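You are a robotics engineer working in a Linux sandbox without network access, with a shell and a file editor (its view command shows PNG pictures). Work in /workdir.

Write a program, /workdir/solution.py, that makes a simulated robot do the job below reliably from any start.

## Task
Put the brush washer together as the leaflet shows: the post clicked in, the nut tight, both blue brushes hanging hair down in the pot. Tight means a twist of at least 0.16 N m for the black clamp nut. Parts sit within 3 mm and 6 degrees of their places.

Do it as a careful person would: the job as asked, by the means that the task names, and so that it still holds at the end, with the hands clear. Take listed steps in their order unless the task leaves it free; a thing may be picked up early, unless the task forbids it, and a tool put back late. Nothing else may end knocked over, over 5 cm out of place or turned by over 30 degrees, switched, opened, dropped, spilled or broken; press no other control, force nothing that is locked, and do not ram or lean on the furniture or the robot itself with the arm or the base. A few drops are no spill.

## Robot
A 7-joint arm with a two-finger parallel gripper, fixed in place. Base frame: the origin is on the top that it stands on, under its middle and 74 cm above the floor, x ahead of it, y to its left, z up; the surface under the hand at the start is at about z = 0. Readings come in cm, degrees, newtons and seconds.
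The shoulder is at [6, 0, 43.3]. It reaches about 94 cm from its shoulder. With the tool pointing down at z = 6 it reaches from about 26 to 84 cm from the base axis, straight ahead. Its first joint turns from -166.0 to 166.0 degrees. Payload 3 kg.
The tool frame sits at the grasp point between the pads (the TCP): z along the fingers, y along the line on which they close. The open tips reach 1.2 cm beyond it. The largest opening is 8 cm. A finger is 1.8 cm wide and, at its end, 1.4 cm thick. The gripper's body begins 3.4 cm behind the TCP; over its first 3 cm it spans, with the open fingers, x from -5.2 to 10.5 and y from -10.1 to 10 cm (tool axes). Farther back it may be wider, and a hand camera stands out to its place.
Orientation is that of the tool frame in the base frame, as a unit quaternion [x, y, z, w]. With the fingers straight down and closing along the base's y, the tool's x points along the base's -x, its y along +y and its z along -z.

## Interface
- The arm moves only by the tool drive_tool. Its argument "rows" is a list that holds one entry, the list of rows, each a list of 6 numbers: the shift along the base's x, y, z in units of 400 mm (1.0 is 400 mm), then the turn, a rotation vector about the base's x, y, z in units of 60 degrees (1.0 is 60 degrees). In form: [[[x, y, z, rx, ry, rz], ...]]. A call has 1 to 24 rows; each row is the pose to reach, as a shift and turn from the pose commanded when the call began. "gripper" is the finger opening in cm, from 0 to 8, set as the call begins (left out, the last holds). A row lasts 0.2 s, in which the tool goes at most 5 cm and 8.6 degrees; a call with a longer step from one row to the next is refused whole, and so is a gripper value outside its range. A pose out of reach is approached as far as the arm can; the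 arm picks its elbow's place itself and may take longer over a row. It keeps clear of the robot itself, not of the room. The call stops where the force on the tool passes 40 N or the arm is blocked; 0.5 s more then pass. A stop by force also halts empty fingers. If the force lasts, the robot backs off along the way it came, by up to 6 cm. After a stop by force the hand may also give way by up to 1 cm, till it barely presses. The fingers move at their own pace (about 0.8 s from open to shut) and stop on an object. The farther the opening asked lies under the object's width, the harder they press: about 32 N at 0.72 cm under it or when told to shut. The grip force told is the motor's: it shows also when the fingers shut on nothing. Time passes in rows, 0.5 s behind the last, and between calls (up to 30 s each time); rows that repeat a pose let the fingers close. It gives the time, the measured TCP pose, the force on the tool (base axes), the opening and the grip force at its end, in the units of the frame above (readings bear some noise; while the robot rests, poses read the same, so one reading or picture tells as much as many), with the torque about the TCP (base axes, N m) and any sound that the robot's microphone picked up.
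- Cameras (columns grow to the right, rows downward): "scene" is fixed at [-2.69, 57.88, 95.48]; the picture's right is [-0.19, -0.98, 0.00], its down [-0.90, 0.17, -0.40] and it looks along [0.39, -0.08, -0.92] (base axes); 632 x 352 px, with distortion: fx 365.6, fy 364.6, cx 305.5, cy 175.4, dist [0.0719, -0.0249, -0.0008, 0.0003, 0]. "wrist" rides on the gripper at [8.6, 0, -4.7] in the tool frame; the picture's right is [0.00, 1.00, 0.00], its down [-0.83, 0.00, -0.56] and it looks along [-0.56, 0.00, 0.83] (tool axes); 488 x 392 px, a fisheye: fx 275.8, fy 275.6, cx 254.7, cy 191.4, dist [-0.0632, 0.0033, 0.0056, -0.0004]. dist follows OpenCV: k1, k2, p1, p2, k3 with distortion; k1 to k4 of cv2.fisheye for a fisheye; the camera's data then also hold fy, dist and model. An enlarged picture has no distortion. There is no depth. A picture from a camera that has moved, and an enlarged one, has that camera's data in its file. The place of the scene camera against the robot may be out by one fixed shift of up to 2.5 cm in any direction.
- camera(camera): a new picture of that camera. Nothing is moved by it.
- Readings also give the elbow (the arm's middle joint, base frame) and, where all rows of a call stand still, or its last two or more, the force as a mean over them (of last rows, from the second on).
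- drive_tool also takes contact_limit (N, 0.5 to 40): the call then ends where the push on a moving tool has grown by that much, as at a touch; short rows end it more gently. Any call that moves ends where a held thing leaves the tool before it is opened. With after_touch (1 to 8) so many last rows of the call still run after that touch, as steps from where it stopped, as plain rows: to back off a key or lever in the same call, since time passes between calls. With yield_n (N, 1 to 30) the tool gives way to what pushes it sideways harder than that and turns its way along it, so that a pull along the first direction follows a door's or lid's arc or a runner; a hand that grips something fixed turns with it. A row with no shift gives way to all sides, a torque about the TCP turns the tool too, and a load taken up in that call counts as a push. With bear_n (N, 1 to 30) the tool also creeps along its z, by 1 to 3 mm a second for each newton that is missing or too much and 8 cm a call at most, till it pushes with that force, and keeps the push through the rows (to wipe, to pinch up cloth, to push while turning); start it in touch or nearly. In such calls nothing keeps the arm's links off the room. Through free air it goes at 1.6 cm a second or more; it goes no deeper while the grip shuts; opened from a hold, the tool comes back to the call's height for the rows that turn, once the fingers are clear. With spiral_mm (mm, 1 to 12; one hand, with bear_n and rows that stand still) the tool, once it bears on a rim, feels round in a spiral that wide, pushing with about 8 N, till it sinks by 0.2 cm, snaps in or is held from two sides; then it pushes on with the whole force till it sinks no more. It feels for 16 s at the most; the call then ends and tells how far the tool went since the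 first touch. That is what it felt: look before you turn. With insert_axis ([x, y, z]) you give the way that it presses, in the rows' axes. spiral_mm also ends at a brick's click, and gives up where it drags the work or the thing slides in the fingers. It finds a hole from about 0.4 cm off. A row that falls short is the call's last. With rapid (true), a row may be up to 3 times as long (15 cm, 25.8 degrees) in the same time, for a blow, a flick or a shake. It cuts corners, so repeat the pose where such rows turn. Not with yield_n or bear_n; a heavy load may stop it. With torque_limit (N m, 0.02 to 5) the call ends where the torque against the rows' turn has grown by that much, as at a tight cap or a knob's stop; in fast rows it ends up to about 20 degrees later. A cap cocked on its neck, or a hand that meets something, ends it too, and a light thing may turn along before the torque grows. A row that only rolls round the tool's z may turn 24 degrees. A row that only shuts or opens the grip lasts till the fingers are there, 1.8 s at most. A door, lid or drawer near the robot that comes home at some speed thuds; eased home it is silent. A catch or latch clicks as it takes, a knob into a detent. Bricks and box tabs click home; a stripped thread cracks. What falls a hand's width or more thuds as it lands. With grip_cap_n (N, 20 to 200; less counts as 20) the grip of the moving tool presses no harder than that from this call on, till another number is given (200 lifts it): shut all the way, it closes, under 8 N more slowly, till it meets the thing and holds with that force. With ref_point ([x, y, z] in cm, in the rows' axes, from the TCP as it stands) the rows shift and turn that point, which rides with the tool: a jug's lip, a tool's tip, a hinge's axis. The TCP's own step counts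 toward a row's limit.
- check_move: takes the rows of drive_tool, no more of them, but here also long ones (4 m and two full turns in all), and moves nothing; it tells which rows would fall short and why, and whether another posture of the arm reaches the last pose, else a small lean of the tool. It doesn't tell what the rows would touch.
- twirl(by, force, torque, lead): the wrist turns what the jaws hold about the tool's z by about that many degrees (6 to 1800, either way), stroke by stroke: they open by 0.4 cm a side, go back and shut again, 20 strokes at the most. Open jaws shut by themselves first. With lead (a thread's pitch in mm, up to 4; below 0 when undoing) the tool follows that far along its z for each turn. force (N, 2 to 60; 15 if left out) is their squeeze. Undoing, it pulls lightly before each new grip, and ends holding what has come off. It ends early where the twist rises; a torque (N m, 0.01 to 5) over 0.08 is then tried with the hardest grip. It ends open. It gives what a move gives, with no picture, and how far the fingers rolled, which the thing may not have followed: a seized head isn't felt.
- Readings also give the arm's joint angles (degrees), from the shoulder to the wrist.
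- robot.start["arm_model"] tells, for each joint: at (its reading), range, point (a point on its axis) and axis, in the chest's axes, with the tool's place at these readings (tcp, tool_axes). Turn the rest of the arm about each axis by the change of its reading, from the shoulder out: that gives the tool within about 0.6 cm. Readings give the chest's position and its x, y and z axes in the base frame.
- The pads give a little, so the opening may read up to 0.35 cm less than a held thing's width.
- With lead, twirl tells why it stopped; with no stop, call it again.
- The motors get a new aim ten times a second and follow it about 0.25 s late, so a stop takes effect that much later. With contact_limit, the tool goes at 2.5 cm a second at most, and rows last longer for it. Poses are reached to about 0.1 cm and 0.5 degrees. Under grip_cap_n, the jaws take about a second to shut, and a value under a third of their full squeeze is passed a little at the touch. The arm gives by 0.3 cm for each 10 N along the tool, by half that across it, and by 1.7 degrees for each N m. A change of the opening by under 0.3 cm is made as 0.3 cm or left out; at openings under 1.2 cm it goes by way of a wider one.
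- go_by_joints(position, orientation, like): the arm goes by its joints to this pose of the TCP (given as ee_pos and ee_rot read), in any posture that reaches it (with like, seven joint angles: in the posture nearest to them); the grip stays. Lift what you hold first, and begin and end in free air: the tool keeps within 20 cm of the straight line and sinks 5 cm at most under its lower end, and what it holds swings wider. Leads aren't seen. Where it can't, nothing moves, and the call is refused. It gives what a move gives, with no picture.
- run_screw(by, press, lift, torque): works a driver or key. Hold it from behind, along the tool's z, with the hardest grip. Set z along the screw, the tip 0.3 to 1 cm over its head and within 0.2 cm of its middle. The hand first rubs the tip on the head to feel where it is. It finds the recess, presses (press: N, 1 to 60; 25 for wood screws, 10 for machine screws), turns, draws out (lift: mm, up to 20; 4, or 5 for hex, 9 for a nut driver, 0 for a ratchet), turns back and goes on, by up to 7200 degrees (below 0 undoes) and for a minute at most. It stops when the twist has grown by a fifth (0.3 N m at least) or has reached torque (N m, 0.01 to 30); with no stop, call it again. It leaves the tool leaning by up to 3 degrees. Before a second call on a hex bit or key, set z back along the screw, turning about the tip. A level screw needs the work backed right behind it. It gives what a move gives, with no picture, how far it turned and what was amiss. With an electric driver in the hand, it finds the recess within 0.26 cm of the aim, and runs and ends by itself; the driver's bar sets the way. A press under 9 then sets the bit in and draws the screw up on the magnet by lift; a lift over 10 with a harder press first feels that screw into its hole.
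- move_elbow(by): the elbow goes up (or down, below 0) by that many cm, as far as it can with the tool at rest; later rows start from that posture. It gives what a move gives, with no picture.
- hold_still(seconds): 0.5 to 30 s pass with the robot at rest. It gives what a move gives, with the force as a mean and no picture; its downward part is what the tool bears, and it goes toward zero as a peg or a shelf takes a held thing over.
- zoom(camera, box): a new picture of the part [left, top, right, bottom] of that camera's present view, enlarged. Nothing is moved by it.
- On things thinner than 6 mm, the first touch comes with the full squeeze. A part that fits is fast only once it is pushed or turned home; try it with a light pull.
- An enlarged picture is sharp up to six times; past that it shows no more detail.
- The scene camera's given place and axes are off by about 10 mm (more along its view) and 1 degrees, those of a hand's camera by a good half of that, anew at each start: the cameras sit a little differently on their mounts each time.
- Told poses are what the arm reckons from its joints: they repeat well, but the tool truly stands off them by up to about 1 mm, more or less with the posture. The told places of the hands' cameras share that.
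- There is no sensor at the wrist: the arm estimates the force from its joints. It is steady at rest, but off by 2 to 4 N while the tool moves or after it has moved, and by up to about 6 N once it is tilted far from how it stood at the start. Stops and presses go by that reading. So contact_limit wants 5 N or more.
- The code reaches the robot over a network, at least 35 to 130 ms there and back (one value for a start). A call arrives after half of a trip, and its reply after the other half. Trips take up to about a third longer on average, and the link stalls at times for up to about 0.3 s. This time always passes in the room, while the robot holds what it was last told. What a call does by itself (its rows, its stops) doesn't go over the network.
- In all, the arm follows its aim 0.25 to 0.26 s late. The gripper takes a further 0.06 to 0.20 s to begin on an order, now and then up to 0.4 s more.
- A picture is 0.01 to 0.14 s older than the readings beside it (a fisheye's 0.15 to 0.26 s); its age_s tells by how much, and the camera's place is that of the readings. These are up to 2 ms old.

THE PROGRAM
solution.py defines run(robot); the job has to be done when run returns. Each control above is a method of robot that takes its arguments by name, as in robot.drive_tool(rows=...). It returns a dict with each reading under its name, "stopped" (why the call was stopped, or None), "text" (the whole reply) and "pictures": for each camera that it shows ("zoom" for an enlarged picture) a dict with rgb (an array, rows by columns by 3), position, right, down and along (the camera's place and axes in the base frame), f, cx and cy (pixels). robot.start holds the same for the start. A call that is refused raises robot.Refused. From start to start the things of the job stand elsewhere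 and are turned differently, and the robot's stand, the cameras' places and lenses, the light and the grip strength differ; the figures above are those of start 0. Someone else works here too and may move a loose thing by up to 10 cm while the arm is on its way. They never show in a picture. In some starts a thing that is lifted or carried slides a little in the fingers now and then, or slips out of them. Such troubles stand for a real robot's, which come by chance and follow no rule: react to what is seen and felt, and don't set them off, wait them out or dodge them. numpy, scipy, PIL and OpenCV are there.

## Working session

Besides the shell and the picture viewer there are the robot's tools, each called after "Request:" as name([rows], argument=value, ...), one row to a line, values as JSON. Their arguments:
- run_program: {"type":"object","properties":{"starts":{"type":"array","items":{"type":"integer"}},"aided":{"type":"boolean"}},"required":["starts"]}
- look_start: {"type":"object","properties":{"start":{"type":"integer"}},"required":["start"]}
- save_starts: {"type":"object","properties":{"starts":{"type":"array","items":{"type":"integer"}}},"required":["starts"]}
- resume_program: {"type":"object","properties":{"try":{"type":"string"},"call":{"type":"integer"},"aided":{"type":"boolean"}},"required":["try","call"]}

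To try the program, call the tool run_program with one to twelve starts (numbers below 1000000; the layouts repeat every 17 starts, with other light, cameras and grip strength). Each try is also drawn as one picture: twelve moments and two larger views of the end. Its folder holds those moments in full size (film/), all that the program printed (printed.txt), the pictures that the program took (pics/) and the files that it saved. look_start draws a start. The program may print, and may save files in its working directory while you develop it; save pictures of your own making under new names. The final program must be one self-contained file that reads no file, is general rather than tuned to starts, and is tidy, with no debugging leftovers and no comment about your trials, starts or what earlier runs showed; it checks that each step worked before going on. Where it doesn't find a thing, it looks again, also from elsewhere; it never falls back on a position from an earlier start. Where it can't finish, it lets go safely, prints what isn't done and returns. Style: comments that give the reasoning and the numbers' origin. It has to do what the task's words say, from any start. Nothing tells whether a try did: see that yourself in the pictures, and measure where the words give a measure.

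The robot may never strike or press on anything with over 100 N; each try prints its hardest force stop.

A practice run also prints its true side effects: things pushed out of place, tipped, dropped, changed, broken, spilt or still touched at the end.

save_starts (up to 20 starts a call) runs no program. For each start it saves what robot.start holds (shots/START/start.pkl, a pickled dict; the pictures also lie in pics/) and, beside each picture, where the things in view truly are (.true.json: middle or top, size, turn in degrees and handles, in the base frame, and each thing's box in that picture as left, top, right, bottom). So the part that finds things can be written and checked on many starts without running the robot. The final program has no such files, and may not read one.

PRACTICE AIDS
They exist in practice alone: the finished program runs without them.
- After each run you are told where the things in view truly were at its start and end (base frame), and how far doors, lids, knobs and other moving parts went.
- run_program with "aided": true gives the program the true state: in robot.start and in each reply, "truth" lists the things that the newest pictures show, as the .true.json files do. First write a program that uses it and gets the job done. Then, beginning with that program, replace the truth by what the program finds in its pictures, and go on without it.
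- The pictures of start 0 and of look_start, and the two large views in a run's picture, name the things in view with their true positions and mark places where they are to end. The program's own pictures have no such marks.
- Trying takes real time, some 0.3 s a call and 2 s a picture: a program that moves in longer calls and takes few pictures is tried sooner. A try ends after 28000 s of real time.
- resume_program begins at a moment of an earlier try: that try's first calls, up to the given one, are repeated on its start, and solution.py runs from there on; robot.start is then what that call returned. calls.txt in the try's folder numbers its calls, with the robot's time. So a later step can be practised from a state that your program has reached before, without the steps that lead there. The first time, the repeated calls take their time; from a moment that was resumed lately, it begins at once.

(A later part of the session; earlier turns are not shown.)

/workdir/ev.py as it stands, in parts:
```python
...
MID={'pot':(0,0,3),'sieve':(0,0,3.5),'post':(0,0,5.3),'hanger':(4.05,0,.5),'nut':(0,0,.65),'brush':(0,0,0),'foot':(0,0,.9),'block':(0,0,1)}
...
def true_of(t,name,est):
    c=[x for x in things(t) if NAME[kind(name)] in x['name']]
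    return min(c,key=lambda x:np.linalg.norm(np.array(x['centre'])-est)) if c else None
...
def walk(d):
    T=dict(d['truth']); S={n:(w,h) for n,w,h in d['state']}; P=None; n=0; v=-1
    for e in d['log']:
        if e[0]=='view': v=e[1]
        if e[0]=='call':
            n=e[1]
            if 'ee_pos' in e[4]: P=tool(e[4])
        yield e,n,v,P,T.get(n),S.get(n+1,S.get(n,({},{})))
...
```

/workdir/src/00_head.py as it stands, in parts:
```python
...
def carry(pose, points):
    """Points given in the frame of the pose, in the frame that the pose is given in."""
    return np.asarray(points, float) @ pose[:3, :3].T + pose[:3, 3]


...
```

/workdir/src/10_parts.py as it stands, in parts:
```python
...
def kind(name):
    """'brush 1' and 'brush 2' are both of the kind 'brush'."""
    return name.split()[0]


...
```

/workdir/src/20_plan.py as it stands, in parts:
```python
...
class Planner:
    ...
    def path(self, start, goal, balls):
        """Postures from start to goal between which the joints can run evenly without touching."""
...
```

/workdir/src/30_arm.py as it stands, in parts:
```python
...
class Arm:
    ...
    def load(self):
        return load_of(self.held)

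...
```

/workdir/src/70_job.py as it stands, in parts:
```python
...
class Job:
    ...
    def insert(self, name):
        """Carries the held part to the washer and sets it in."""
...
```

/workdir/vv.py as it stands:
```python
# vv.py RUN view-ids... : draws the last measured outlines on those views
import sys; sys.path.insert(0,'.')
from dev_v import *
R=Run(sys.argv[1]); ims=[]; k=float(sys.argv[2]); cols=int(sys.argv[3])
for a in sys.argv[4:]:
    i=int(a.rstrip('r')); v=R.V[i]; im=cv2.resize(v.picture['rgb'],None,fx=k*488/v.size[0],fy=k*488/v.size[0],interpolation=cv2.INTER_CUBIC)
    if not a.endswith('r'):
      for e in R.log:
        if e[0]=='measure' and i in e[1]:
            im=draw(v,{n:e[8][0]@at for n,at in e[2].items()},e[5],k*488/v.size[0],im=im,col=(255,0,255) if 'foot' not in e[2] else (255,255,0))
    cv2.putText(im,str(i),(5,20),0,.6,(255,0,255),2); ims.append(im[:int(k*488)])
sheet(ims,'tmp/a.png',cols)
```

```bash
cd /workdir; python ev.py '023_start[34]' 0-1100 '==' setback DROP lower miss slip press examine | cut -c1-150 | head -120
```

```text
# 023_start3 table -0.06
0 v-1 == table 0 
36 v8 == pot 0 
55 v16 DROP pot  H(-0.02 0.03 0.10) t0
58 v16 setback the pot slipped out of the fingers 
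58 v16 == pot 1 
93 v27 examine pot 0.63 [-0.08 0.03 0.02 0.02 0.17 0.06] 
114 v35 DROP pot  H(0.08 0.00 0.03) t1
117 v35 setback the pot slipped out of the fingers 
117 v35 == pot 2 
166 v50 examine pot 0.73 [0.03 0.07 0.03 0.17 0.01 0.03] 
197 v64 lower True -0.06 [0.07 -0.02 0.06 0.33 0.15 -0.37] [-0.7  0.5 -0.5]  F(-0.05 0.02 0.26)
197 v64 miss pot 0.07 -0.04 
213 v70 examine pot 0.74 [-0.02 0.07 -0.03 0.26 -0.03 0.21] 
213 v70 == sieve 0 
233 v78 DROP sieve  H(-0.07 -0.08 0.15) t0
236 v78 setback the sieve slipped out of the fingers 
236 v78 == sieve 1 
269 v89 examine sieve 0.75 [0.09 -0.03 -0.07 0.01 0.01 -0.06] 
288 v97 DROP sieve  H(0.05 0.04 0.05) t0
291 v97 setback the sieve slipped out of the fingers 
291 v97 == sieve 2 
324 v108 examine sieve 0.74 [0.08 -0.04 -0.06 -0.02 0.07 0.01] 
357 v122 lower True 0.01 [-0.06 0.01 -0.01 0.33 0.15 0.05] [-2.   0.4  1.4]  F(-0.03 -0.00 0.11)
357 v122 miss sieve 0.05 0.01 
373 v128 examine sieve 0.71 [-0.0 -0.05 0.02 -0.01 -0.01 0.0] 
373 v128 == post 0 
389 v134 miss post 12.29 0.2  H(-0.07 -0.02 0.06) t0
394 v136 DROP post  H(-0.03 -0.08 0.12) t6
397 v136 setback the post slipped out of the fingers 
397 v136 == post 1 
429 v147 examine post 0.54 [-3.59 -12.59 -1.2 30.65 109.66 109.63] 
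442 v153 examine post 0.59 [1.41 0.06 0.47 -0.16 -6.73 3.65] 
462 v161 slip post [-0.19 0.03 0.33 0.09 -0.02 -0.14]  H(-0.04 0.02 0.16) t90
462 v161 DROP post  H(-0.04 0.02 0.16) t90
465 v161 setback the post slipped out of the fingers 
465 v161 == post 2 
498 v172 examine post 0.69 [-5.07 5.87 -1.16 52.35 90.78 90.76] 
509 v176 setback the post is not between the fingers 
509 v176 == post 3 
542 v187 examine post 0.46 [-0.86 14.81 -1.2 72.15 -64.62 -64.61] 
557 v193 examine post 0.64 [-0.12 0.01 9.69 -0.04 179.23 0.06] 
573 v199 miss post 28.54 -1.01  H(-0.09 -0.09 0.06) t90
595 v208 lower False -0.59 [-0.56 -0.07 0.16 0.33 -0.05 -0.15] [ 0.5  4.6 -0.4]  H(-0.34 0.08 2.37) t36 F(-0.07 -0.04 0.18)
595 v208 miss post 0.07 -0.59  H(-0.34 0.08 2.37) t36
595 v208 setback the post did not go into its place  H(-0.34 0.08 2.37) t36
595 v208 == post 4  H(-0.34 0.08 2.37) t36
595 v208 miss post 0.07 -0.59  H(-0.34 0.08 2.37) t36
614 v217 lower False -0.64 [-0.6 -0.02 0.23 0.16 -0.05 -0.13] [-0.6  3.5  0.1]  H(-0.37 0.04 2.46) t38 F(-0.06 -0.05 0.19)
614 v217 miss post 0.06 -0.64  H(-0.37 0.04 2.46) t38
614 v217 setback the post did not go into its place  H(-0.37 0.04 2.46) t38
614 v217 == post 5  H(-0.37 0.04 2.46) t38
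614 v217 miss post 0.06 -0.64  H(-0.37 0.04 2.46) t38
633 v226 lower False -0.63 [-0.6 -0.04 0.18 0.02 -0.05 -0.11] [-0.2  5.  -0.6]  H(-0.37 0.04 2.43) t38 F(-0.04 -0.06 0.17)
633 v226 miss post 0.03 -0.63  H(-0.37 0.04 2.43) t38
633 v226 setback the post did not go into its place  H(-0.37 0.04 2.43) t38
633 v226 == post 6  H(-0.37 0.04 2.43) t38
652 v232 lower True 1.25 [-0.38 0.06 -1.19 0.02 -0.17 -0.3] [-1.8  0.7  1.4]  H(-0.25 -0.04 2.49) t129 F(-0.04 -0.06 0.17)
652 v232 miss post 0.12 1.28  H(-0.25 -0.04 2.49) t129
658 v234 lower True 1.24 [-0.11 0.14 -1.25 -0.15 0.11 0.24] [-1.1  1.6  1.5]  H(-0.35 -0.06 2.44) t128 F(-0.04 -0.06 0.17)
658 v234 miss post 0.24 1.22  H(-0.35 -0.06 2.44) t128
664 v236 lower True 1.24 [-0.52 -0.16 -1.14 -0.05 0.16 0.12] [-1.4  2.1  1.8]  H(-0.35 -0.07 2.44) t128 F(-0.04 -0.06 0.17)
664 v236 miss post 0.27 1.21  H(-0.35 -0.07 2.44) t128
670 v238 lower True 1.25 [-0.45 0.26 -1.17 0.17 -0.23 -0.32] [-2.5  2.2  0.8]  H(-0.28 -0.05 2.39) t128 F(-0.04 -0.06 0.17)
670 v238 miss post 0.33 1.29  H(-0.28 -0.05 2.39) t128
676 v240 lower True 1.22 [-0.02 -0.1 -1.26 -0.08 0.26 0.23] [-2.5  0.9  0.9]  H(-0.33 -0.08 2.46) t128 F(-0.04 -0.06 0.17)
676 v240 miss post 0.33 1.18  H(-0.33 -0.08 2.46) t128
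682 v242 lower True 1.25 [-0.59 0.11 -1.14 0.13 -0.13 -0.32] [-1.6  0.9  1.6]  H(-0.28 -0.06 2.40) t128 F(-0.04 -0.06 0.17)
682 v242 miss post 0.31 1.27  H(-0.28 -0.06 2.40) t128
688 v244 lower True 1.23 [-0.25 -0.26 -1.21 -0.08 0.26 0.23] [-0.3  1.6  1.3]  H(-0.35 -0.03 2.46) t127 F(-0.04 -0.06 0.17)
688 v244 miss post 0.29 1.19  H(-0.35 -0.03 2.46) t127
694 v246 lower True 1.22 [-0.13 0.48 -1.23 -0.04 -0.47 0.18] [-0.4  1.3  1.3]  H(-0.30 -0.07 2.42) t128 F(-0.04 -0.06 0.17)
694 v246 miss post 0.49 1.3  H(-0.30 -0.07 2.42) t128
700 v248 lower True 1.21 [0.14 0.15 -1.29 0.19 0.02 -0.32] [-1.6  0.9  2.1]  H(-0.30 -0.08 2.45) t128 F(-0.04 -0.06 0.17)
700 v248 miss post 0.5 1.21  H(-0.30 -0.08 2.45) t128
706 v250 lower True 1.2 [-0.8 -0.13 -1.03 -0.36 0.03 0.26] [-1.1  0.8  1.1]  H(-0.29 0.01 2.46) t128 F(-0.04 -0.06 0.17)
706 v250 miss post 0.53 1.2  H(-0.29 0.01 2.46) t128
712 v252 lower True 1.18 [-0.38 -0.51 -1.12 0.19 0.02 -0.32] [-1.1  1.5  2. ]  H(-0.27 -0.04 2.48) t127 F(-0.04 -0.06 0.17)
712 v252 miss post 0.48 1.18  H(-0.27 -0.04 2.48) t127
718 v254 lower True 1.19 [-0.66 0.37 -1.05 -0.15 0.11 0.24] [-1.4  2.7  2.4]  H(-0.32 -0.05 2.38) t127 F(-0.04 -0.06 0.17)
718 v254 miss post 0.5 1.17  H(-0.32 -0.05 2.38) t127
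724 v256 lower True 1.2 [-0.01 -0.38 -1.24 -0.15 0.11 0.24] [-1.5  2.1  1.6]  H(-0.27 -0.01 2.36) t127 F(-0.04 -0.06 0.17)
724 v256 miss post 0.51 1.18  H(-0.27 -0.01 2.36) t127
730 v258 lower True 1.18 [0.13 0.43 -1.25 0.17 -0.23 -0.32] [-1.3  1.8  2.3]  H(-0.25 -0.01 2.46) t127 F(-0.04 -0.06 0.17)
730 v258 miss post 0.65 1.22  H(-0.25 -0.01 2.46) t127
736 v260 lower True 1.18 [-0.76 -0.42 -1.02 0.28 -0.07 0.07] [-1.9  2.3  2.3]  H(-0.33 -0.05 2.38) t127 F(-0.04 -0.06 0.17)
736 v260 miss post 0.65 1.19  H(-0.33 -0.05 2.38) t127
742 v262 lower True 1.16 [-0.45 0.58 -1.08 -0.29 0.33 -0.22] [-1.1  1.1  1.1]  H(-0.31 -0.03 2.42) t127 F(-0.04 -0.06 0.17)
742 v262 miss post 0.64 1.11  H(-0.31 -0.03 2.42) t127
748 v264 lower True 1.2 [0.3 -0.12 -1.32 -0.12 -0.25 0.23] [-2.9  1.7  1.5]  H(-0.23 -0.03 2.33) t127 F(-0.04 -0.06 0.17)
748 v264 miss post 0.65 1.24  H(-0.23 -0.03 2.33) t127
754 v266 lower True 1.16 [-0.9 0.1 -0.96 0.26 0.03 0.18] [-0.1  0.2  1.9]  H(-0.28 -0.04 2.40) t127 F(-0.04 -0.06 0.17)
754 v266 miss post 0.62 1.16  H(-0.28 -0.04 2.40) t127
760 v268 lower True 1.16 [-0.18 -0.53 -1.15 0.15 0.13 -0.32] [-2.2  0.4  2.4]  H(-0.30 0.01 2.41) t126 F(-0.04 -0.06 0.17)
760 v268 miss post 0.51 1.14  H(-0.30 0.01 2.41) t126
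800 v281 examine post 0.3 [-1.57 14.77 5.81 55.67 -87.16 -87.16] 
815 v287 examine post 0.62 [-0.15 -0.01 9.92 -0.03 178.18 0.03] 
831 v293 miss post 28.94 -0.96  H(-0.04 0.01 0.03) t90
839 v295 setback the arm was stopped on its way (None)  H(-1.29 0.12 -0.20) t11
839 v295 == post 7  H(-1.29 0.12 -0.20) t11
839 v295 miss post 7.75 -1.55  H(-1.29 0.12 -0.20) t11
858 v304 lower True 0.19 [0.17 0.04 -0.07 0.12 0.12 -0.07] [-0.1  4.4  2.4]  H(-1.35 0.01 -0.13) t9 F(-0.09 -0.03 0.15)
858 v304 miss post 0.05 0.19  H(-1.35 0.01 -0.13) t9
865 v304 press  [-5.75 -0.9  34.46] 1.35  H(-1.34 0.01 -0.07) t8
866 v304 setback the post did not click in  H(-1.35 -0.02 -0.06) t8
866 v304 == post 8  H(-1.35 -0.02 -0.06) t8
866 v304 miss post 0.08 0.17  H(-1.35 -0.02 -0.06) t8
873 v304 press  [-4.95 -1.   34.13] 1.35  H(-1.36 0.02 0.05) t7
874 v304 setback the post did not click in  H(-1.36 -0.03 0.08) t6
874 v304 == post 9  H(-1.36 -0.03 0.08) t6
891 v310 lower True 0.09 [-0.08 0.01 -0.07 -0.11 -0.7 -0.13] [0.  1.9 0.5]  F(-0.09 -0.03 0.15)
891 v310 miss post 0.07 0.2 
926 v321 examine post 0.27 [-14.63 -1.12 5.81 87.81 -23.19 -23.2] 
940 v327 examine post 0.65 [-0.11 0.02 9.75 0.0 178.66 -0.01] 
956 v333 miss post 28.29 -0.94  H(-0.02 -0.04 -0.00) t90
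978 v342 lower True -0.29 [-0.26 -0.05 0.13 0.28 0.12 -0.09] [-2.2  3.4  1.6]  H(-1.63 0.03 -1.31) t28 F(-0.04 -0.03 0.16)
978 v342 miss post 0.09 -0.28  H(-1.63 0.03 -1.31) t28
994 v342 press  [-5.89  3.63 13.31] 2.55  H(-2.37 -0.02 -1.78) t41
995 v342 setback the post did not click in  H(-2.43 0.02 -1.68) t41
1016 v350 lower True 0.08 [0.01 -0.07 -0.09 -0.12 -0.13 0.1] [-2.   1.3  3.6]  F(-0.04 -0.03 0.16)
```

```bash
cd /workdir && cat tmp/t20.py; python ev.py 023_start3 540-600 | cut -c1-170;  python tmp/t20.py 023_start3 post 570 596 | cut -c1-170; python ev.py 023_start3 815-845 | cut -c1-170;  python tmp/t20.py 023_start3 post 830 845 | cut -c1-170
```

```text
import sys; sys.path.insert(0,'.')
from ev import *
d=load(sys.argv[1]); last=None
for e,n,v,P,t,_ in walk(d):
    if e[0]=='call' and int(sys.argv[3])<=n<=int(sys.argv[4]):
        s=[(x['centre'],x['tilt']) for x in things(t) if sys.argv[2] in x['name']] if t else []
        o=e[4]
        if e[2] in('camera','zoom','hold_still') and s==last: continue
        print(n,f'v{v}',e[2][:8],o.get('ee_pos'),o.get('stopped') or '',o.get('heard',''),s if s!=last else ''); last=s
# 023_start3 table -0.06
542 v187 try post 0.13 [-0.04 -0.06 0.02 0.01 0.01 -0.81] 
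542 v187 try post 0.13 [-0.04 -0.06 0.02 0.01 0.01 -0.81] 
542 v187 try post 0.26 [14.61 1.16 5.81 28.48 111.18 111.18] 
542 v187 try post 0.46 [-0.86 14.81 -1.2 72.15 -64.62 -64.61] 
542 v187 try post 0.46 [-0.86 14.81 -1.2 72.15 -64.62 -64.61] 
542 v187 examine post 0.46 [-0.86 14.81 -1.2 72.15 -64.62 -64.61] 
557 v193 try post 0.43 [-0.04 0.04 0.4 -0.05 -0.46 0.0] 
557 v193 try post 0.43 [-0.04 0.04 0.4 -0.05 -0.46 0.0] 
557 v193 try post 0.64 [-0.12 0.01 9.69 -0.04 179.23 0.06] 
557 v193 try post 0.64 [-0.12 0.01 9.69 -0.04 179.23 0.06] 
557 v193 try post 0.64 [-0.12 0.01 9.69 -0.04 179.23 0.06] 
557 v193 examine post 0.64 [-0.12 0.01 9.69 -0.04 179.23 0.06] 
557 v193 plan post [3.6] [[-0.0 0.73 9.25 80.18 -80.18 61.52]] 
563 v195 sight post 0.7 [0.03 -0.0 -0.09 -0.04 -0.01 -0.0] 
568 v197 near post 0.72 0.74 [-0.01 0.05 -0.02 0.02 -0.01 -0.0] 
570 v197 width post 1.55 [-1.15  1.82  1.28]  H(-0.09 -0.10 0.05) t90
573 v199 bias 0.71 [-0.09 -0.01 0.04 -0.08 -0.31 -0.25]  H(-0.09 -0.09 0.06) t90
573 v199 miss post 28.54 -1.01  H(-0.09 -0.09 0.06) t90
577 v201 hold post 0.71 0.77 1.55 [-0.01 -0.0 -0.01 -0.02 0.01 -0.03]  H(-0.07 -0.06 0.09) t90
577 v201 vantage -5.9 [-4.  6. -7.] 57.0  H(-0.07 -0.06 0.09) t90
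584 v203 hold post 0.71 0.12 1.55 [-0.02 0.01 0.0 -0.03 -0.0 0.01]  H(-0.32 0.03 2.39) t36
585 v204 foot 0.83 [0.07 -0.26 -0.04 -0.0 -0.0 0.17]  H(-0.32 0.03 2.39) t36 F(-0.07 -0.04 0.18)
589 v206 hold post 0.71 0.14 1.55 [0.0 0.01 -0.0 -0.04 0.01 0.02]  H(-0.27 0.09 2.33) t36
593 v208 hold post 0.71 0.11 1.55 [-0.04 0.01 0.01 -0.03 0.06 -0.04]  H(-0.26 0.08 2.27) t36
595 v208 lower False -0.59 [-0.56 -0.07 0.16 0.33 -0.05 -0.15] [ 0.5  4.6 -0.4]  H(-0.34 0.08 2.37) t36 F(-0.07 -0.04 0.18)
595 v208 miss post 0.07 -0.59  H(-0.34 0.08 2.37) t36
595 v208 setback the post did not go into its place  H(-0.34 0.08 2.37) t36
595 v208 == post 4  H(-0.34 0.08 2.37) t36
595 v208 miss post 0.07 -0.59  H(-0.34 0.08 2.37) t36
599 v210 hold post 0.71 0.13 1.55 [-0.0 0.01 -0.0 -0.03 0.0 0.02]  H(-0.30 0.00 2.27) t36
599 v210 vantage -5.9 [-4.  6. -7.] 56.5  H(-0.30 0.00 2.27) t36
570 v197 drive_to [70.48, 28.45, 1.54]   [([73.2, 31.2, 0.8], 90)]
574 v199 drive_to [70.45, 28.46, 5.92]   [([73.2, 31.2, 5.2], 90)]
578 v201 go_by_jo [59.5, 44.78, 9.18]   [([59.9, 48.3, 7.4], 74)]
579 v201 go_by_jo [49.34, 56.77, 14.66]   [([48.6, 59.3, 11.8], 51)]
580 v201 go_by_jo [46.99, 47.35, 9.91]   [([46.7, 48.6, 6.3], 26)]
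581 v201 go_by_jo [44.47, 41.97, 8.75]   [([43.0, 41.8, 5.7], 36)]
582 v201 hold_sti [44.48, 41.96, 8.74]   [([43.0, 41.7, 5.7], 36)]
586 v204 go_by_jo [47.92, 35.66, 15.41]   [([46.5, 35.4, 12.3], 36)]
587 v204 hold_sti [47.92, 35.71, 15.41]   [([46.5, 35.5, 12.3], 36)]
590 v206 drive_to [47.67, 35.51, 13.63]   [([46.3, 35.3, 10.5], 36)]
594 v208 drive_to [47.65, 35.61, 12.71]   [([46.2, 35.4, 9.6], 36)]
595 v208 drive_to [47.64, 35.64, 10.43]   [([46.2, 35.4, 7.4], 36)]
596 v208 drive_to [47.64, 35.6, 14.82]   [([46.3, 35.3, 11.7], 36)]
# 023_start3 table -0.06
815 v287 try post 0.46 [0.09 0.02 -0.01 -0.03 -1.07 0.0] 
815 v287 try post 0.46 [0.09 0.02 -0.01 -0.03 -1.07 0.0] 
815 v287 try post 0.62 [-0.15 -0.01 9.92 -0.03 178.18 0.03] 
815 v287 try post 0.62 [-0.15 -0.01 9.92 -0.03 178.18 0.03] 
815 v287 try post 0.62 [-0.15 -0.01 9.92 -0.03 178.18 0.03] 
815 v287 examine post 0.62 [-0.15 -0.01 9.92 -0.03 178.18 0.03] 
815 v287 plan post [3.9] [[-0.0 0.75 9.25 80.18 -80.18 61.52]] 
821 v289 sight post 0.67 [0.02 0.0 -0.09 -0.04 0.0 -0.0] 
826 v291 near post 0.74 0.73 [0.01 0.03 -0.03 0.02 -0.0 0.0] 
828 v291 width post 1.55 [-0.54  1.84  1.38]  H(-0.04 0.00 0.02) t90
831 v293 bias 0.73 [-0.11 -0.01 0.04 0.01 -0.02 -0.21]  H(-0.04 0.01 0.03) t90
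831 v293 miss post 28.94 -0.96  H(-0.04 0.01 0.03) t90
835 v295 hold post 0.73 0.8 1.55 [-0.01 -0.0 -0.0 0.01 0.04 -0.03]  H(-0.04 -0.02 -0.02) t90
835 v295 vantage -5.9 [-4.  6. -7.] 57.0  H(-0.04 -0.02 -0.02) t90
839 v295 setback the arm was stopped on its way (None)  H(-1.29 0.12 -0.20) t11
839 v295 == post 7  H(-1.29 0.12 -0.20) t11
839 v295 miss post 7.75 -1.55  H(-1.29 0.12 -0.20) t11
843 v297 hold post 0.73 0.26 1.55 [0.01 -0.01 -0.0 -0.0 0.11 0.0]  H(-1.31 0.00 -0.22) t10
843 v297 vantage -5.9 [-4.  6. -7.] 57.0  H(-1.31 0.00 -0.22) t10
830 v291 camera None   [([73.7, 30.8, 0.8], 90)]
832 v293 drive_to [70.88, 28.04, 5.88]   [([73.6, 30.8, 5.1], 90)]
833 v293 hold_sti [70.9, 28.05, 5.89]   [([73.7, 30.8, 5.1], 90)]
836 v295 go_by_jo [64.09, 39.28, 11.43]   [([65.0, 42.7, 9.8], 75)]
837 v295 go_by_jo [58.8, 46.6, 18.71]   [([58.7, 49.4, 15.9], 54)]
838 v295 go_by_jo [54.57, 54.48, 29.92]   [([54.9, 56.4, 26.5], 33)]
839 v295 go_by_jo [44.26, 42.32, 9.44]   [([45.5, 42.8, 6.7], 11)]
840 v295 drive_to [44.35, 41.72, 12.77]   [([45.6, 42.0, 10.0], 10)]
841 v295 hold_sti [44.34, 41.73, 12.76]   [([45.6, 42.1, 10.0], 10)]
843 v296 zoom None   [([45.6, 42.0, 10.0], 10)]
844 v297 go_by_jo [44.48, 41.98, 9.37]   [([45.7, 42.2, 6.7], 10)]
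```

```bash
cd /workdir && cat > tmp/t46.py <<'E'
import sys; sys.path.insert(0,'.')
from ev import *
for r in sorted(glob.glob('runs/'+sys.argv[1])):
    d=pickle.load(open(r+'/log.pkl','rb')); W=list(walk(d)); o=[]
    for i,(e,n,v,P,t,(w,h)) in enumerate(W):
        if e[0]=='say' and 'slipped' in e[1]:
            name=' '.join(e[1].split()[2:-5]); T=[(k,true_of(x,name,P[:3,3])) for k,x in d['truth']]
            before=[x for k,x in T if x and k<n][-1]; after=[x for k,x in T if x and k>n+3][0]
            forced=any(q[0][0]=='say' and 'DROP' in q[0][1] for q in W[i-3:i])
            heard=[q[0][4].get('heard') for q in W[i-3:i+2] if q[0][0]=='call' and q[0][4].get('heard')]
            o.append(f"{name}{'' if forced else '(nat)'} tcp z{P[2,3]:.0f} -> z{after['centre'][2]} t{after['tilt']} {heard or ''}")
    print(r[5:],' | '.join(o))
E
python tmp/t46.py '02[23]*'
```

```text
022_start0 pot tcp z9 -> z3.0 t0  | pot tcp z9 -> z3.0 t0  | sieve tcp z22 -> z3.5 t0  | post tcp z16 -> z0.8 t90 
022_start1 pot tcp z11 -> z3.0 t0  | post tcp z20 -> z2.0 t105  | post tcp z19 -> z0.8 t90 
022_start2 pot tcp z12 -> z3.0 t0  | sieve tcp z16 -> z10.5 t0 
022_start3 pot tcp z9 -> z3.0 t0  | pot tcp z12 -> z4.0 t0  | sieve tcp z18 -> z3.5 t0  | sieve tcp z18 -> z3.5 t0  | post tcp z21 -> z0.8 t90  | post tcp z10 -> z0.8 t90 
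022_start4 sieve tcp z18 -> z3.5 t0  | sieve tcp z19 -> z4.9 t0  | post tcp z26 -> z0.8 t90  | post tcp z6 -> z0.8 t90 
022_start5 pot tcp z9 -> z3.0 t0  | sieve tcp z17 -> z3.5 t0  | sieve tcp z19 -> z3.5 t0  | post tcp z20 -> z0.8 t90  | post tcp z11 -> z0.8 t90 
023_start0 pot tcp z10 -> z3.0 t0  | pot tcp z12 -> z4.1 t19  | sieve tcp z18 -> z3.5 t0  | sieve tcp z18 -> z4.9 t0 
023_start2 pot tcp z11 -> z3.0 t0  | sieve tcp z16 -> z10.5 t0  | sieve tcp z18 -> z4.9 t0  | post tcp z17 -> z0.8 t90  | post tcp z12 -> z2.6 t90 
023_start3 pot tcp z9 -> z3.0 t0  | pot tcp z12 -> z4.0 t0  | sieve tcp z18 -> z3.5 t0  | sieve tcp z18 -> z3.5 t0  | post tcp z21 -> z0.8 t90  | post tcp z10 -> z0.8 t90 
023_start4 sieve tcp z18 -> z3.5 t0  | sieve tcp z19 -> z4.9 t0  | post tcp z26 -> z0.8 t90  | post tcp z7 -> z0.8 t90 
023_start6 pot tcp z10 -> z3.0 t0  | pot tcp z9 -> z3.0 t0  | sieve tcp z19 -> z3.5 t0  | sieve(nat) tcp z13 -> z3.5 t0  | sieve tcp z17 -> z3.5 t0 
023_start7 sieve tcp z19 -> z3.5 t0  | sieve tcp z20 -> z4.9 t0  | post tcp z16 -> z0.8 t90  | post tcp z10 -> z0.8 t90  | post(nat) tcp z5 -> z0.8 t90 
```

```bash
cd /workdir && python ev.py 023_start3 495-510 | cut -c1-150; python ev.py 023_start7 400-700 '==' setback DROP examine sight near width hold slip plan | cut -c1-150;  python ev.py 023_start2 60-135 '==' setback examine sight near | cut -c1-150; python ev.py 023_start2 400-600 '==' setback examine plan | cut -c1-150; cat tmp/t31.py
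```

```text
# 023_start3 table -0.06
498 v172 try post 0.12 [-0.07 -0.09 0.04 -0.0 0.02 -0.74] 
498 v172 try post 0.12 [-0.07 -0.09 0.04 -0.0 0.02 -0.74] 
498 v172 try post 0.69 [-5.07 5.87 -1.16 52.35 90.78 90.76] 
498 v172 try post 0.69 [-5.07 5.87 -1.16 52.35 90.78 90.76] 
498 v172 try post 0.69 [-5.07 5.87 -1.16 52.35 90.78 90.76] 
498 v172 examine post 0.69 [-5.07 5.87 -1.16 52.35 90.78 90.76] 
498 v172 plan post [8.5] [[-0.0 0.51 9.25 69.28 -69.28 69.28]] 
504 v174 sight post 0.7 [-0.03 -0.01 -0.08 -0.0 0.18 -0.0] 
509 v176 near post 0.35 0.0 [-0.0 -0.01 -0.02 0.0 0.02 -0.0] 
509 v176 setback the post is not between the fingers 
509 v176 == post 3 
# 023_start7 table -0.09
414 v140 examine post 0.38 [6.8 14.66 0.81 86.87 27.71 27.72] 
427 v146 examine post 0.55 [-1.28 -0.0 -0.78 0.3 1.0 5.5] 
427 v146 plan post [7.0] [[0.08 0.85 9.25 80.18 80.18 -61.52]] 
433 v148 sight post 0.64 [0.02 0.0 0.01 -0.03 -0.25 0.0] 
437 v149 near post 0.42 0.0 [-0.0 0.0 -0.0 -0.01 -0.0 0.0] 
437 v149 setback the post is not between the fingers 
437 v149 == post 3 
486 v164 examine post 0.28 [-15.54 -31.45 6.23 -45.95 111.49 119.38] 
502 v170 examine post 0.56 [-1.69 0.01 -0.82 -0.01 2.64 1.13] 
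502 v170 plan post [11.3] [[0.01 0.55 9.25 69.28 -69.28 69.28]] 
511 v172 sight post 0.7 [-0.03 -0.02 -0.07 -0.02 -0.21 -0.01] 
516 v174 near post 0.63 0.55 [0.01 -0.01 -0.0 -0.03 0.03 -0.0] 
518 v174 width post 1.54 [ 2.29 -0.5   2.7 ]  H(-0.08 -0.01 0.15) t90
522 v176 setback the post slipped out of the fingers 
522 v176 == post 4 
571 v191 examine post 0.42 [13.24 -5.37 -0.2 59.06 103.08 65.61] 
588 v197 examine post 0.54 [-1.45 0.06 -0.88 0.57 0.5 -2.52] 
603 v203 examine post 0.38 [16.79 -5.01 35.24 -0.0 101.03 0.0] 
617 v209 examine post 0.54 [-2.48 -1.98 2.31 -0.03 1.53 0.0] 
632 v215 examine post 0.44 [-43.05 0.2 11.11 -0.0 85.97 0.0] 
632 v215 plan post [11.5] [[0.0 0.53 9.25 69.28 -69.28 69.28]] 
641 v217 sight post 0.7 [-0.02 -0.02 -0.08 -0.02 -0.14 0.0] 
646 v219 near post 0.61 0.52 [0.01 -0.02 -0.02 0.01 0.07 -0.01] 
648 v219 width post 1.54 [ 0.49 -0.43  2.94]  H(-0.02 0.06 0.13) t90
655 v223 hold post 0.49 0.42 1.54 [0.0 -0.0 0.0 -0.03 -0.3 0.11]  H(-0.05 0.03 0.13) t90
662 v225 hold post 0.49 0.73 1.54 [-0.28 0.01 -0.02 -0.0 -0.72 -0.01]  H(-0.38 -0.09 0.06) t0
662 v225 slip post [-0.28 0.01 -0.02 -0.0 -0.72 -0.01]  H(-0.38 -0.09 0.06) t0
668 v228 hold post 0.49 0.71 1.54 [0.01 -0.01 -0.01 0.01 -0.22 0.17]  H(-0.41 -0.07 0.14) t0
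672 v230 hold post 0.49 0.75 1.54 [0.01 -0.01 -0.01 0.01 -0.18 0.16]  H(-0.41 -0.10 0.14) t0
699 v236 examine post 0.71 [-0.04 0.0 0.08 0.02 0.03 -0.66] 
# 023_start2 table -0.05
88 v26 examine pot 0.69 [0.05 -0.07 -0.02 -0.09 -0.16 0.0] 
93 v28 sight pot 0.67 [-0.03 -0.06 -0.01 -0.01 0.04 0.02] 
98 v30 near pot 0.41 0.15 [-0.01 -0.01 -0.01 -0.02 0.04 -0.02] 
98 v30 setback the pot is not between the fingers 
98 v30 == pot 2 
134 v41 examine pot 0.65 [0.03 -0.07 0.01 -0.07 -0.03 -0.02] 
# 023_start2 table -0.05
424 v146 examine post 0.62 [6.9 -1.61 -1.2 66.44 73.56 73.53] 
424 v146 plan post [4.2] [[-0.0 0.84 9.25 90.73 90.73 -52.38]] 
444 v151 setback the post slipped out of the fingers 
444 v151 == post 2 
475 v161 examine post 0.67 [-1.67 -3.53 0.8 15.2 119.55 119.54] 
475 v161 plan post [] [] 
475 v161 plan post [] [] 
475 v161 plan post [] [] 
475 v161 plan post [] [] 
475 v161 setback the post can't be gripped where it is 
475 v161 == post 3 
503 v171 examine post 0.41 [3.96 -0.51 -0.71 5.27 55.79 21.04] 
520 v177 examine post 0.35 [12.76 -5.71 0.54 69.09 -64.75 -58.39] 
535 v183 examine post 0.65 [0.28 0.01 -0.53 -0.3 -1.89 3.16] 
535 v183 plan post [] [] 
535 v183 plan post [] [] 
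535 v183 plan post [] [] 
535 v183 plan post [] [] 
535 v183 setback the post can't be gripped where it is 
535 v183 == post 4 
569 v194 examine post 0.68 [-1.67 -3.55 0.79 15.17 119.5 119.61] 
569 v194 plan post [] [] 
569 v194 plan post [] [] 
569 v194 plan post [] [] 
569 v194 plan post [] [] 
569 v194 setback the post can't be gripped where it is 
569 v194 == post 5 
597 v204 examine post 0.41 [0.52 4.76 0.74 89.08 -11.52 -11.95] 
import sys,time; sys.path.insert(0,'.')
from dev_v import *
def say(*a): print(*a)
import dev_v; dev_v.say=say
class Rob:
    Refused=Exception
    def __init__(s,k): s.start=pickle.load(open(f'shots/{k}/start.pkl','rb'))
def job_at(run,n,k=16):
    R=Run(run); J=Job(Rob(k)); w,h=[(w,h) for m,w,h in R.state if m==n][0]
    J.world.update(w); J.world.table=R.table; J.eye.mount[:]=R.mount
    o=[e[4] for e in R.log if e[0]=='call' and e[1]<=n and 'ee_pos' in e[4]][-1]; J.arm.note(o)
    w0=[w for m,w,h in R.state if 'unknown' not in w and 'sieve' in w][0]
    J.survey.ground=[np.r_[p[:2,3],R.table] for k_,p in w0.items() if k_ not in('robot','leaflet','wall','rest')]
    for p in ORDER:
        if p in w and J.survey.on_washer(w[p]): J.mounted[p]=inverse(w['foot'])@w[p]
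    return J,R
if __name__=='__main__':
    J,R=job_at(sys.argv[1],int(sys.argv[2])); name=sys.argv[3]; J.mounted.pop(name,None)
    print({k:ps(v)[:3].round(1).tolist() for k,v in J.world.items()}); P=J.world[name]; print(P.round(2)); how=HANDLING[kind(name)]
    T=J.grips(name); pl=J.planner
    for t in T:
        mv=np.array([backed(t,STANDOFF),t,raised(t,how.entry+HOVER)])
        c,po=pl.rate([mv],J.arm.joints,how.opening,(name,'block','rest'))
        pose=J.world.pop(name); c2=J.ways_in(name,inverse(t)@pose,J.world['foot']@J.seats(name),po[0])[0]; J.world[name]=pose
        print(t[:3,2].round(2),t[:3,0].round(2),'hand',pl.room(mv,HAND_BALLS).round(1),'fing',pl.room(mv,finger_balls(how.opening),(name,'block','rest','table')).round(1),c.round(1),round(c2,1))
```

```bash
cd /workdir && python vv.py 023_start3 1 4 174 175 176 && cp tmp/a.png tmp/b.png && python vv.py 023_start7 1 4 148 149 174 && cp tmp/a.png tmp/c.png && python vv.py 023_start2 1 4 29 30 158 && python - <<'E'
import cv2,numpy as np
a=[cv2.imread(f'/workdir/tmp/{k}.png')[:,:1464] for k in 'bca']; cv2.imwrite('/workdir/tmp/a.png',np.concatenate(a))
E
sed -i 's/T=J.grips(name); pl=J.planner/T=J.grips(name,how.spots[int(sys.argv[4])]); pl=J.planner/' tmp/t31.py; python tmp/t31.py 023_start2 476 post 1 | cut -c1-200
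```

```text
{'robot': [0.0, 0.0, 0.0], 'foot': [19.4, 47.8, -0.0], 'leaflet': [-9.7, 51.5, -0.0], 'wall': [-30.3, 73.5, -0.0], 'rest': [18.2, 68.2, -0.0], 'pot': [21.4, 49.4, 0.9], 'sieve': [21.4, 49.4, 1.3], 'ha
[[-0.92 -0.   -0.4  15.95]
 [-0.4  -0.    0.92 40.61]
 [-0.    1.   -0.    2.55]
 [ 0.    0.    0.    1.  ]]
[-0.28  0.65 -0.71] [ 0.28 -0.65 -0.71] hand [ 4.2 -2.1  1.1] fing [ 4.1 -0.5  0.7] [inf] inf
[-0.2   0.46 -0.87] [ 0.34 -0.8  -0.5 ] hand [ 6.9 -1.6  1.9] fing [ 3.8 -0.6  0.8] [inf] inf
[-0.1   0.24 -0.97] [ 0.38 -0.89 -0.26] hand [ 6.9 -1.2  2.2] fing [ 3.7 -0.5  0.9] [inf] inf
[ 0.  0. -1.] [ 0.4  -0.92  0.  ] hand [ 6.6 -1.8  2. ] fing [ 3.6 -0.4  0.9] [inf] inf
[ 0.1  -0.24 -0.97] [ 0.38 -0.89  0.26] hand [ 6.4 -2.   1.8] fing [ 3.3 -0.5  0.8] [inf] inf
[ 0.2  -0.46 -0.87] [ 0.34 -0.8   0.5 ] hand [ 6.  -2.1  1.5] fing [ 3.  -0.6  0.7] [inf] inf
[ 0.28 -0.65 -0.71] [ 0.28 -0.65  0.71] hand [ 5.3 -2.7  0.7] fing [ 3.  -0.5  0.5] [inf] 5.8
[ 0.28 -0.65 -0.71] [-0.28  0.65 -0.71] hand [ 3.9 -2.7  0.7] fing [ 3.  -0.5  0.5] [inf] 1.6
[ 0.2  -0.46 -0.87] [-0.34  0.8  -0.5 ] hand [ 6.  -2.1  1.5] fing [ 3.  -0.6  0.7] [inf] 1.8
[ 0.1  -0.24 -0.97] [-0.38  0.89 -0.26] hand [ 6.4 -2.   1.8] fing [ 3.3 -0.5  0.8] [inf] inf
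[ 0.  0. -1.] [-0.4   0.92 -0.  ] hand [ 6.6 -1.8  2. ] fing [ 3.6 -0.4  0.9] [inf] inf
[-0.1   0.24 -0.97] [-0.38  0.89  0.26] hand [ 6.9 -1.2  2.2] fing [ 3.7 -0.5  0.9] [inf] inf
[-0.2   0.46 -0.87] [-0.34  0.8   0.5 ] hand [ 6.9 -1.6  1.9] fing [ 3.8 -0.6  0.8] [inf] inf
[-0.28  0.65 -0.71] [-0.28  0.65  0.71] hand [ 6.8 -1.4  1.1] fing [ 4.1 -0.5  0.7] [inf] inf
```

View /workdir/tmp/a.png

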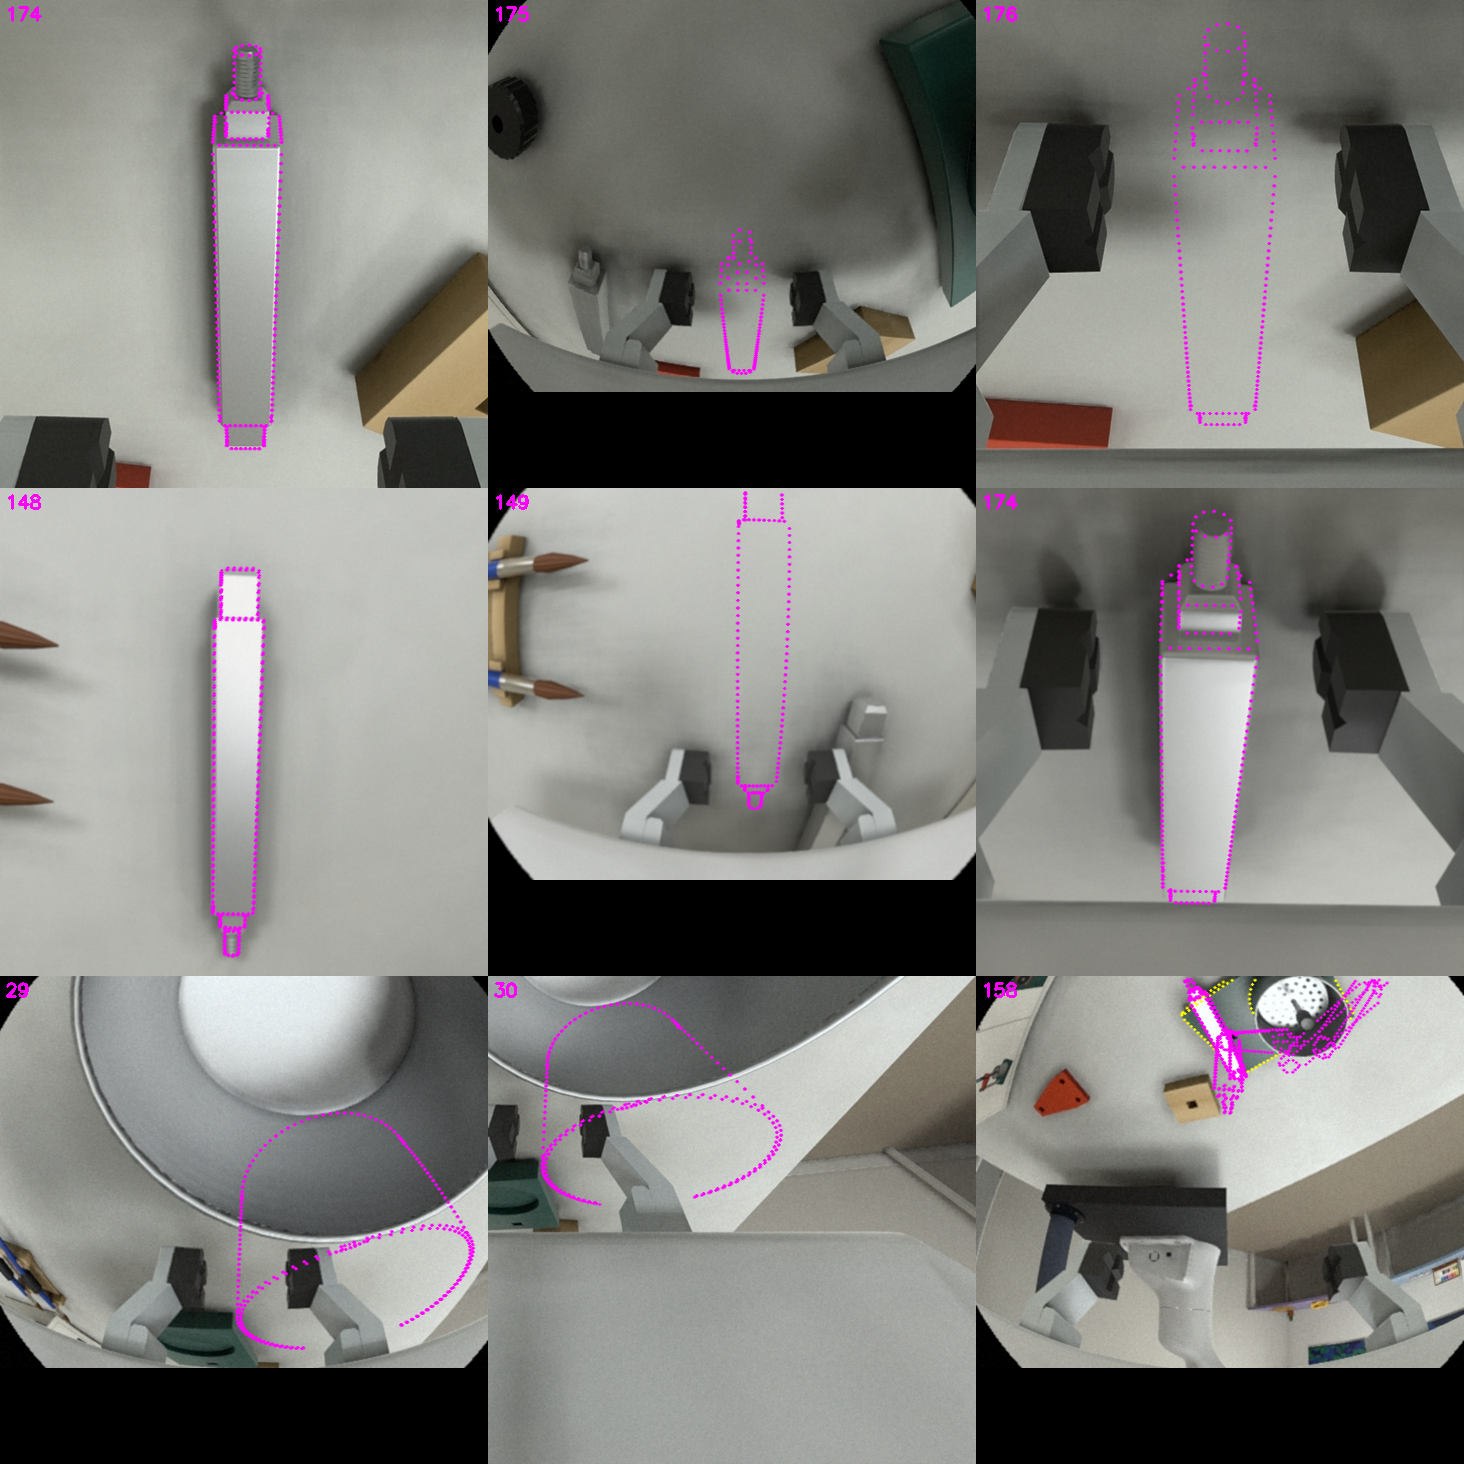

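```bash
cd /workdir && cat > tmp/t47.py <<'E'
import sys; sys.path.insert(0,'.')
from ev import *
from collections import defaultdict
D=defaultdict(list)
for g in sys.argv[1:]:
 for r in sorted(glob.glob('runs/'+g)):
    try: d=pickle.load(open(r+'/log.pkl','rb'))
    except: continue
    for e,n,v,P,t,(w,h) in walk(d):
        if e[0]=='say' and e[1].startswith('hold') and h:
            (name,hold),=h.items(); q=e[1].split('[')[0].split(); shown,share=float(q[-3]),float(q[-2])
            est=carry(P@hold,MID[kind(name)]); x=true_of(t,name,est)
            if x: D[kind(name)].append((share,shown,np.linalg.norm(est-x['centre']),r[5:].replace('start',''),n))
for k,L in D.items():
    good=sorted(l for l in L if l[2]<.6); bad=sorted(l for l in L if l[2]>=.6)
    print(k,len(good),'good low:',[f'{a}/{b} {r}:{n}' for a,b,c,r,n in good[:6]],'\n   bad',len(bad),[f'{a}/{b} {c:.1f}' for a,b,c,r,n in bad[::-1][:8]])
E
python tmp/t47.py '01[6-9]*' '02*'
```

```text
Traceback (most recent call last):
  File "/workdir/tmp/t47.py", line 11, in <module>
    (name,hold),=h.items(); q=e[1].split('[')[0].split(); shown,share=float(q[-3]),float(q[-2])
                                                                      ~~~~~^^^^^^^
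ValueError: could not convert string to float: 'pot'
```

```bash
cd /workdir && python tmp/t47.py '019*' '02*'
```

```text
pot 89 good low: ['0.37/0.46 023_7:55', '0.37/0.46 023_7:60', '0.38/0.46 023_7:65', '0.42/0.46 020_101:62', '0.43/0.46 020_101:58', '0.43/0.53 022_0:113'] 
   bad 0 []
sieve 83 good low: ['0.56/0.69 023_2:349', '0.57/0.69 023_2:340', '0.57/0.69 023_2:344', '0.68/0.68 023_7:173', '0.68/0.71 021_110:213', '0.68/0.74 019_101:153'] 
   bad 0 []
post 82 good low: ['0.42/0.44 022_5:575', '0.42/0.49 023_7:655', '0.5/0.5 023_7:361', '0.51/0.44 022_5:582', '0.51/0.58 021_110:312', '0.52/0.58 021_110:317'] 
   bad 94 ['0.49/0.67 1.9', '0.41/0.67 3.1', '0.4/0.67 2.9', '0.38/0.73 1.3', '0.37/0.67 3.0', '0.37/0.67 2.9', '0.36/0.67 2.9', '0.36/0.67 2.9']
hanger 28 good low: ['0.75/0.85 019_110:215', '0.75/0.85 019_110:220', '0.76/0.85 019_110:209', '0.77/0.83 019_104:217', '0.78/0.83 019_104:202', '0.78/0.83 019_104:213'] 
   bad 0 []
nut 22 good low: ['0.63/0.67 019_111:268', '0.66/0.67 019_111:263', '0.66/0.72 021_111:522', '0.67/0.66 021_111:458', '0.67/0.67 019_111:257', '0.68/0.67 021_104:549'] 
   bad 0 []
brush 49 good low: ['0.7/0.81 021_104:666', '0.72/0.82 019_104:399', '0.74/0.77 021_111:643', '0.77/0.77 019_110:417', '0.77/0.8 019_111:382', '0.78/0.79 021_110:638'] 
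   bad 1 ['0.65/0.45 1.0']
```

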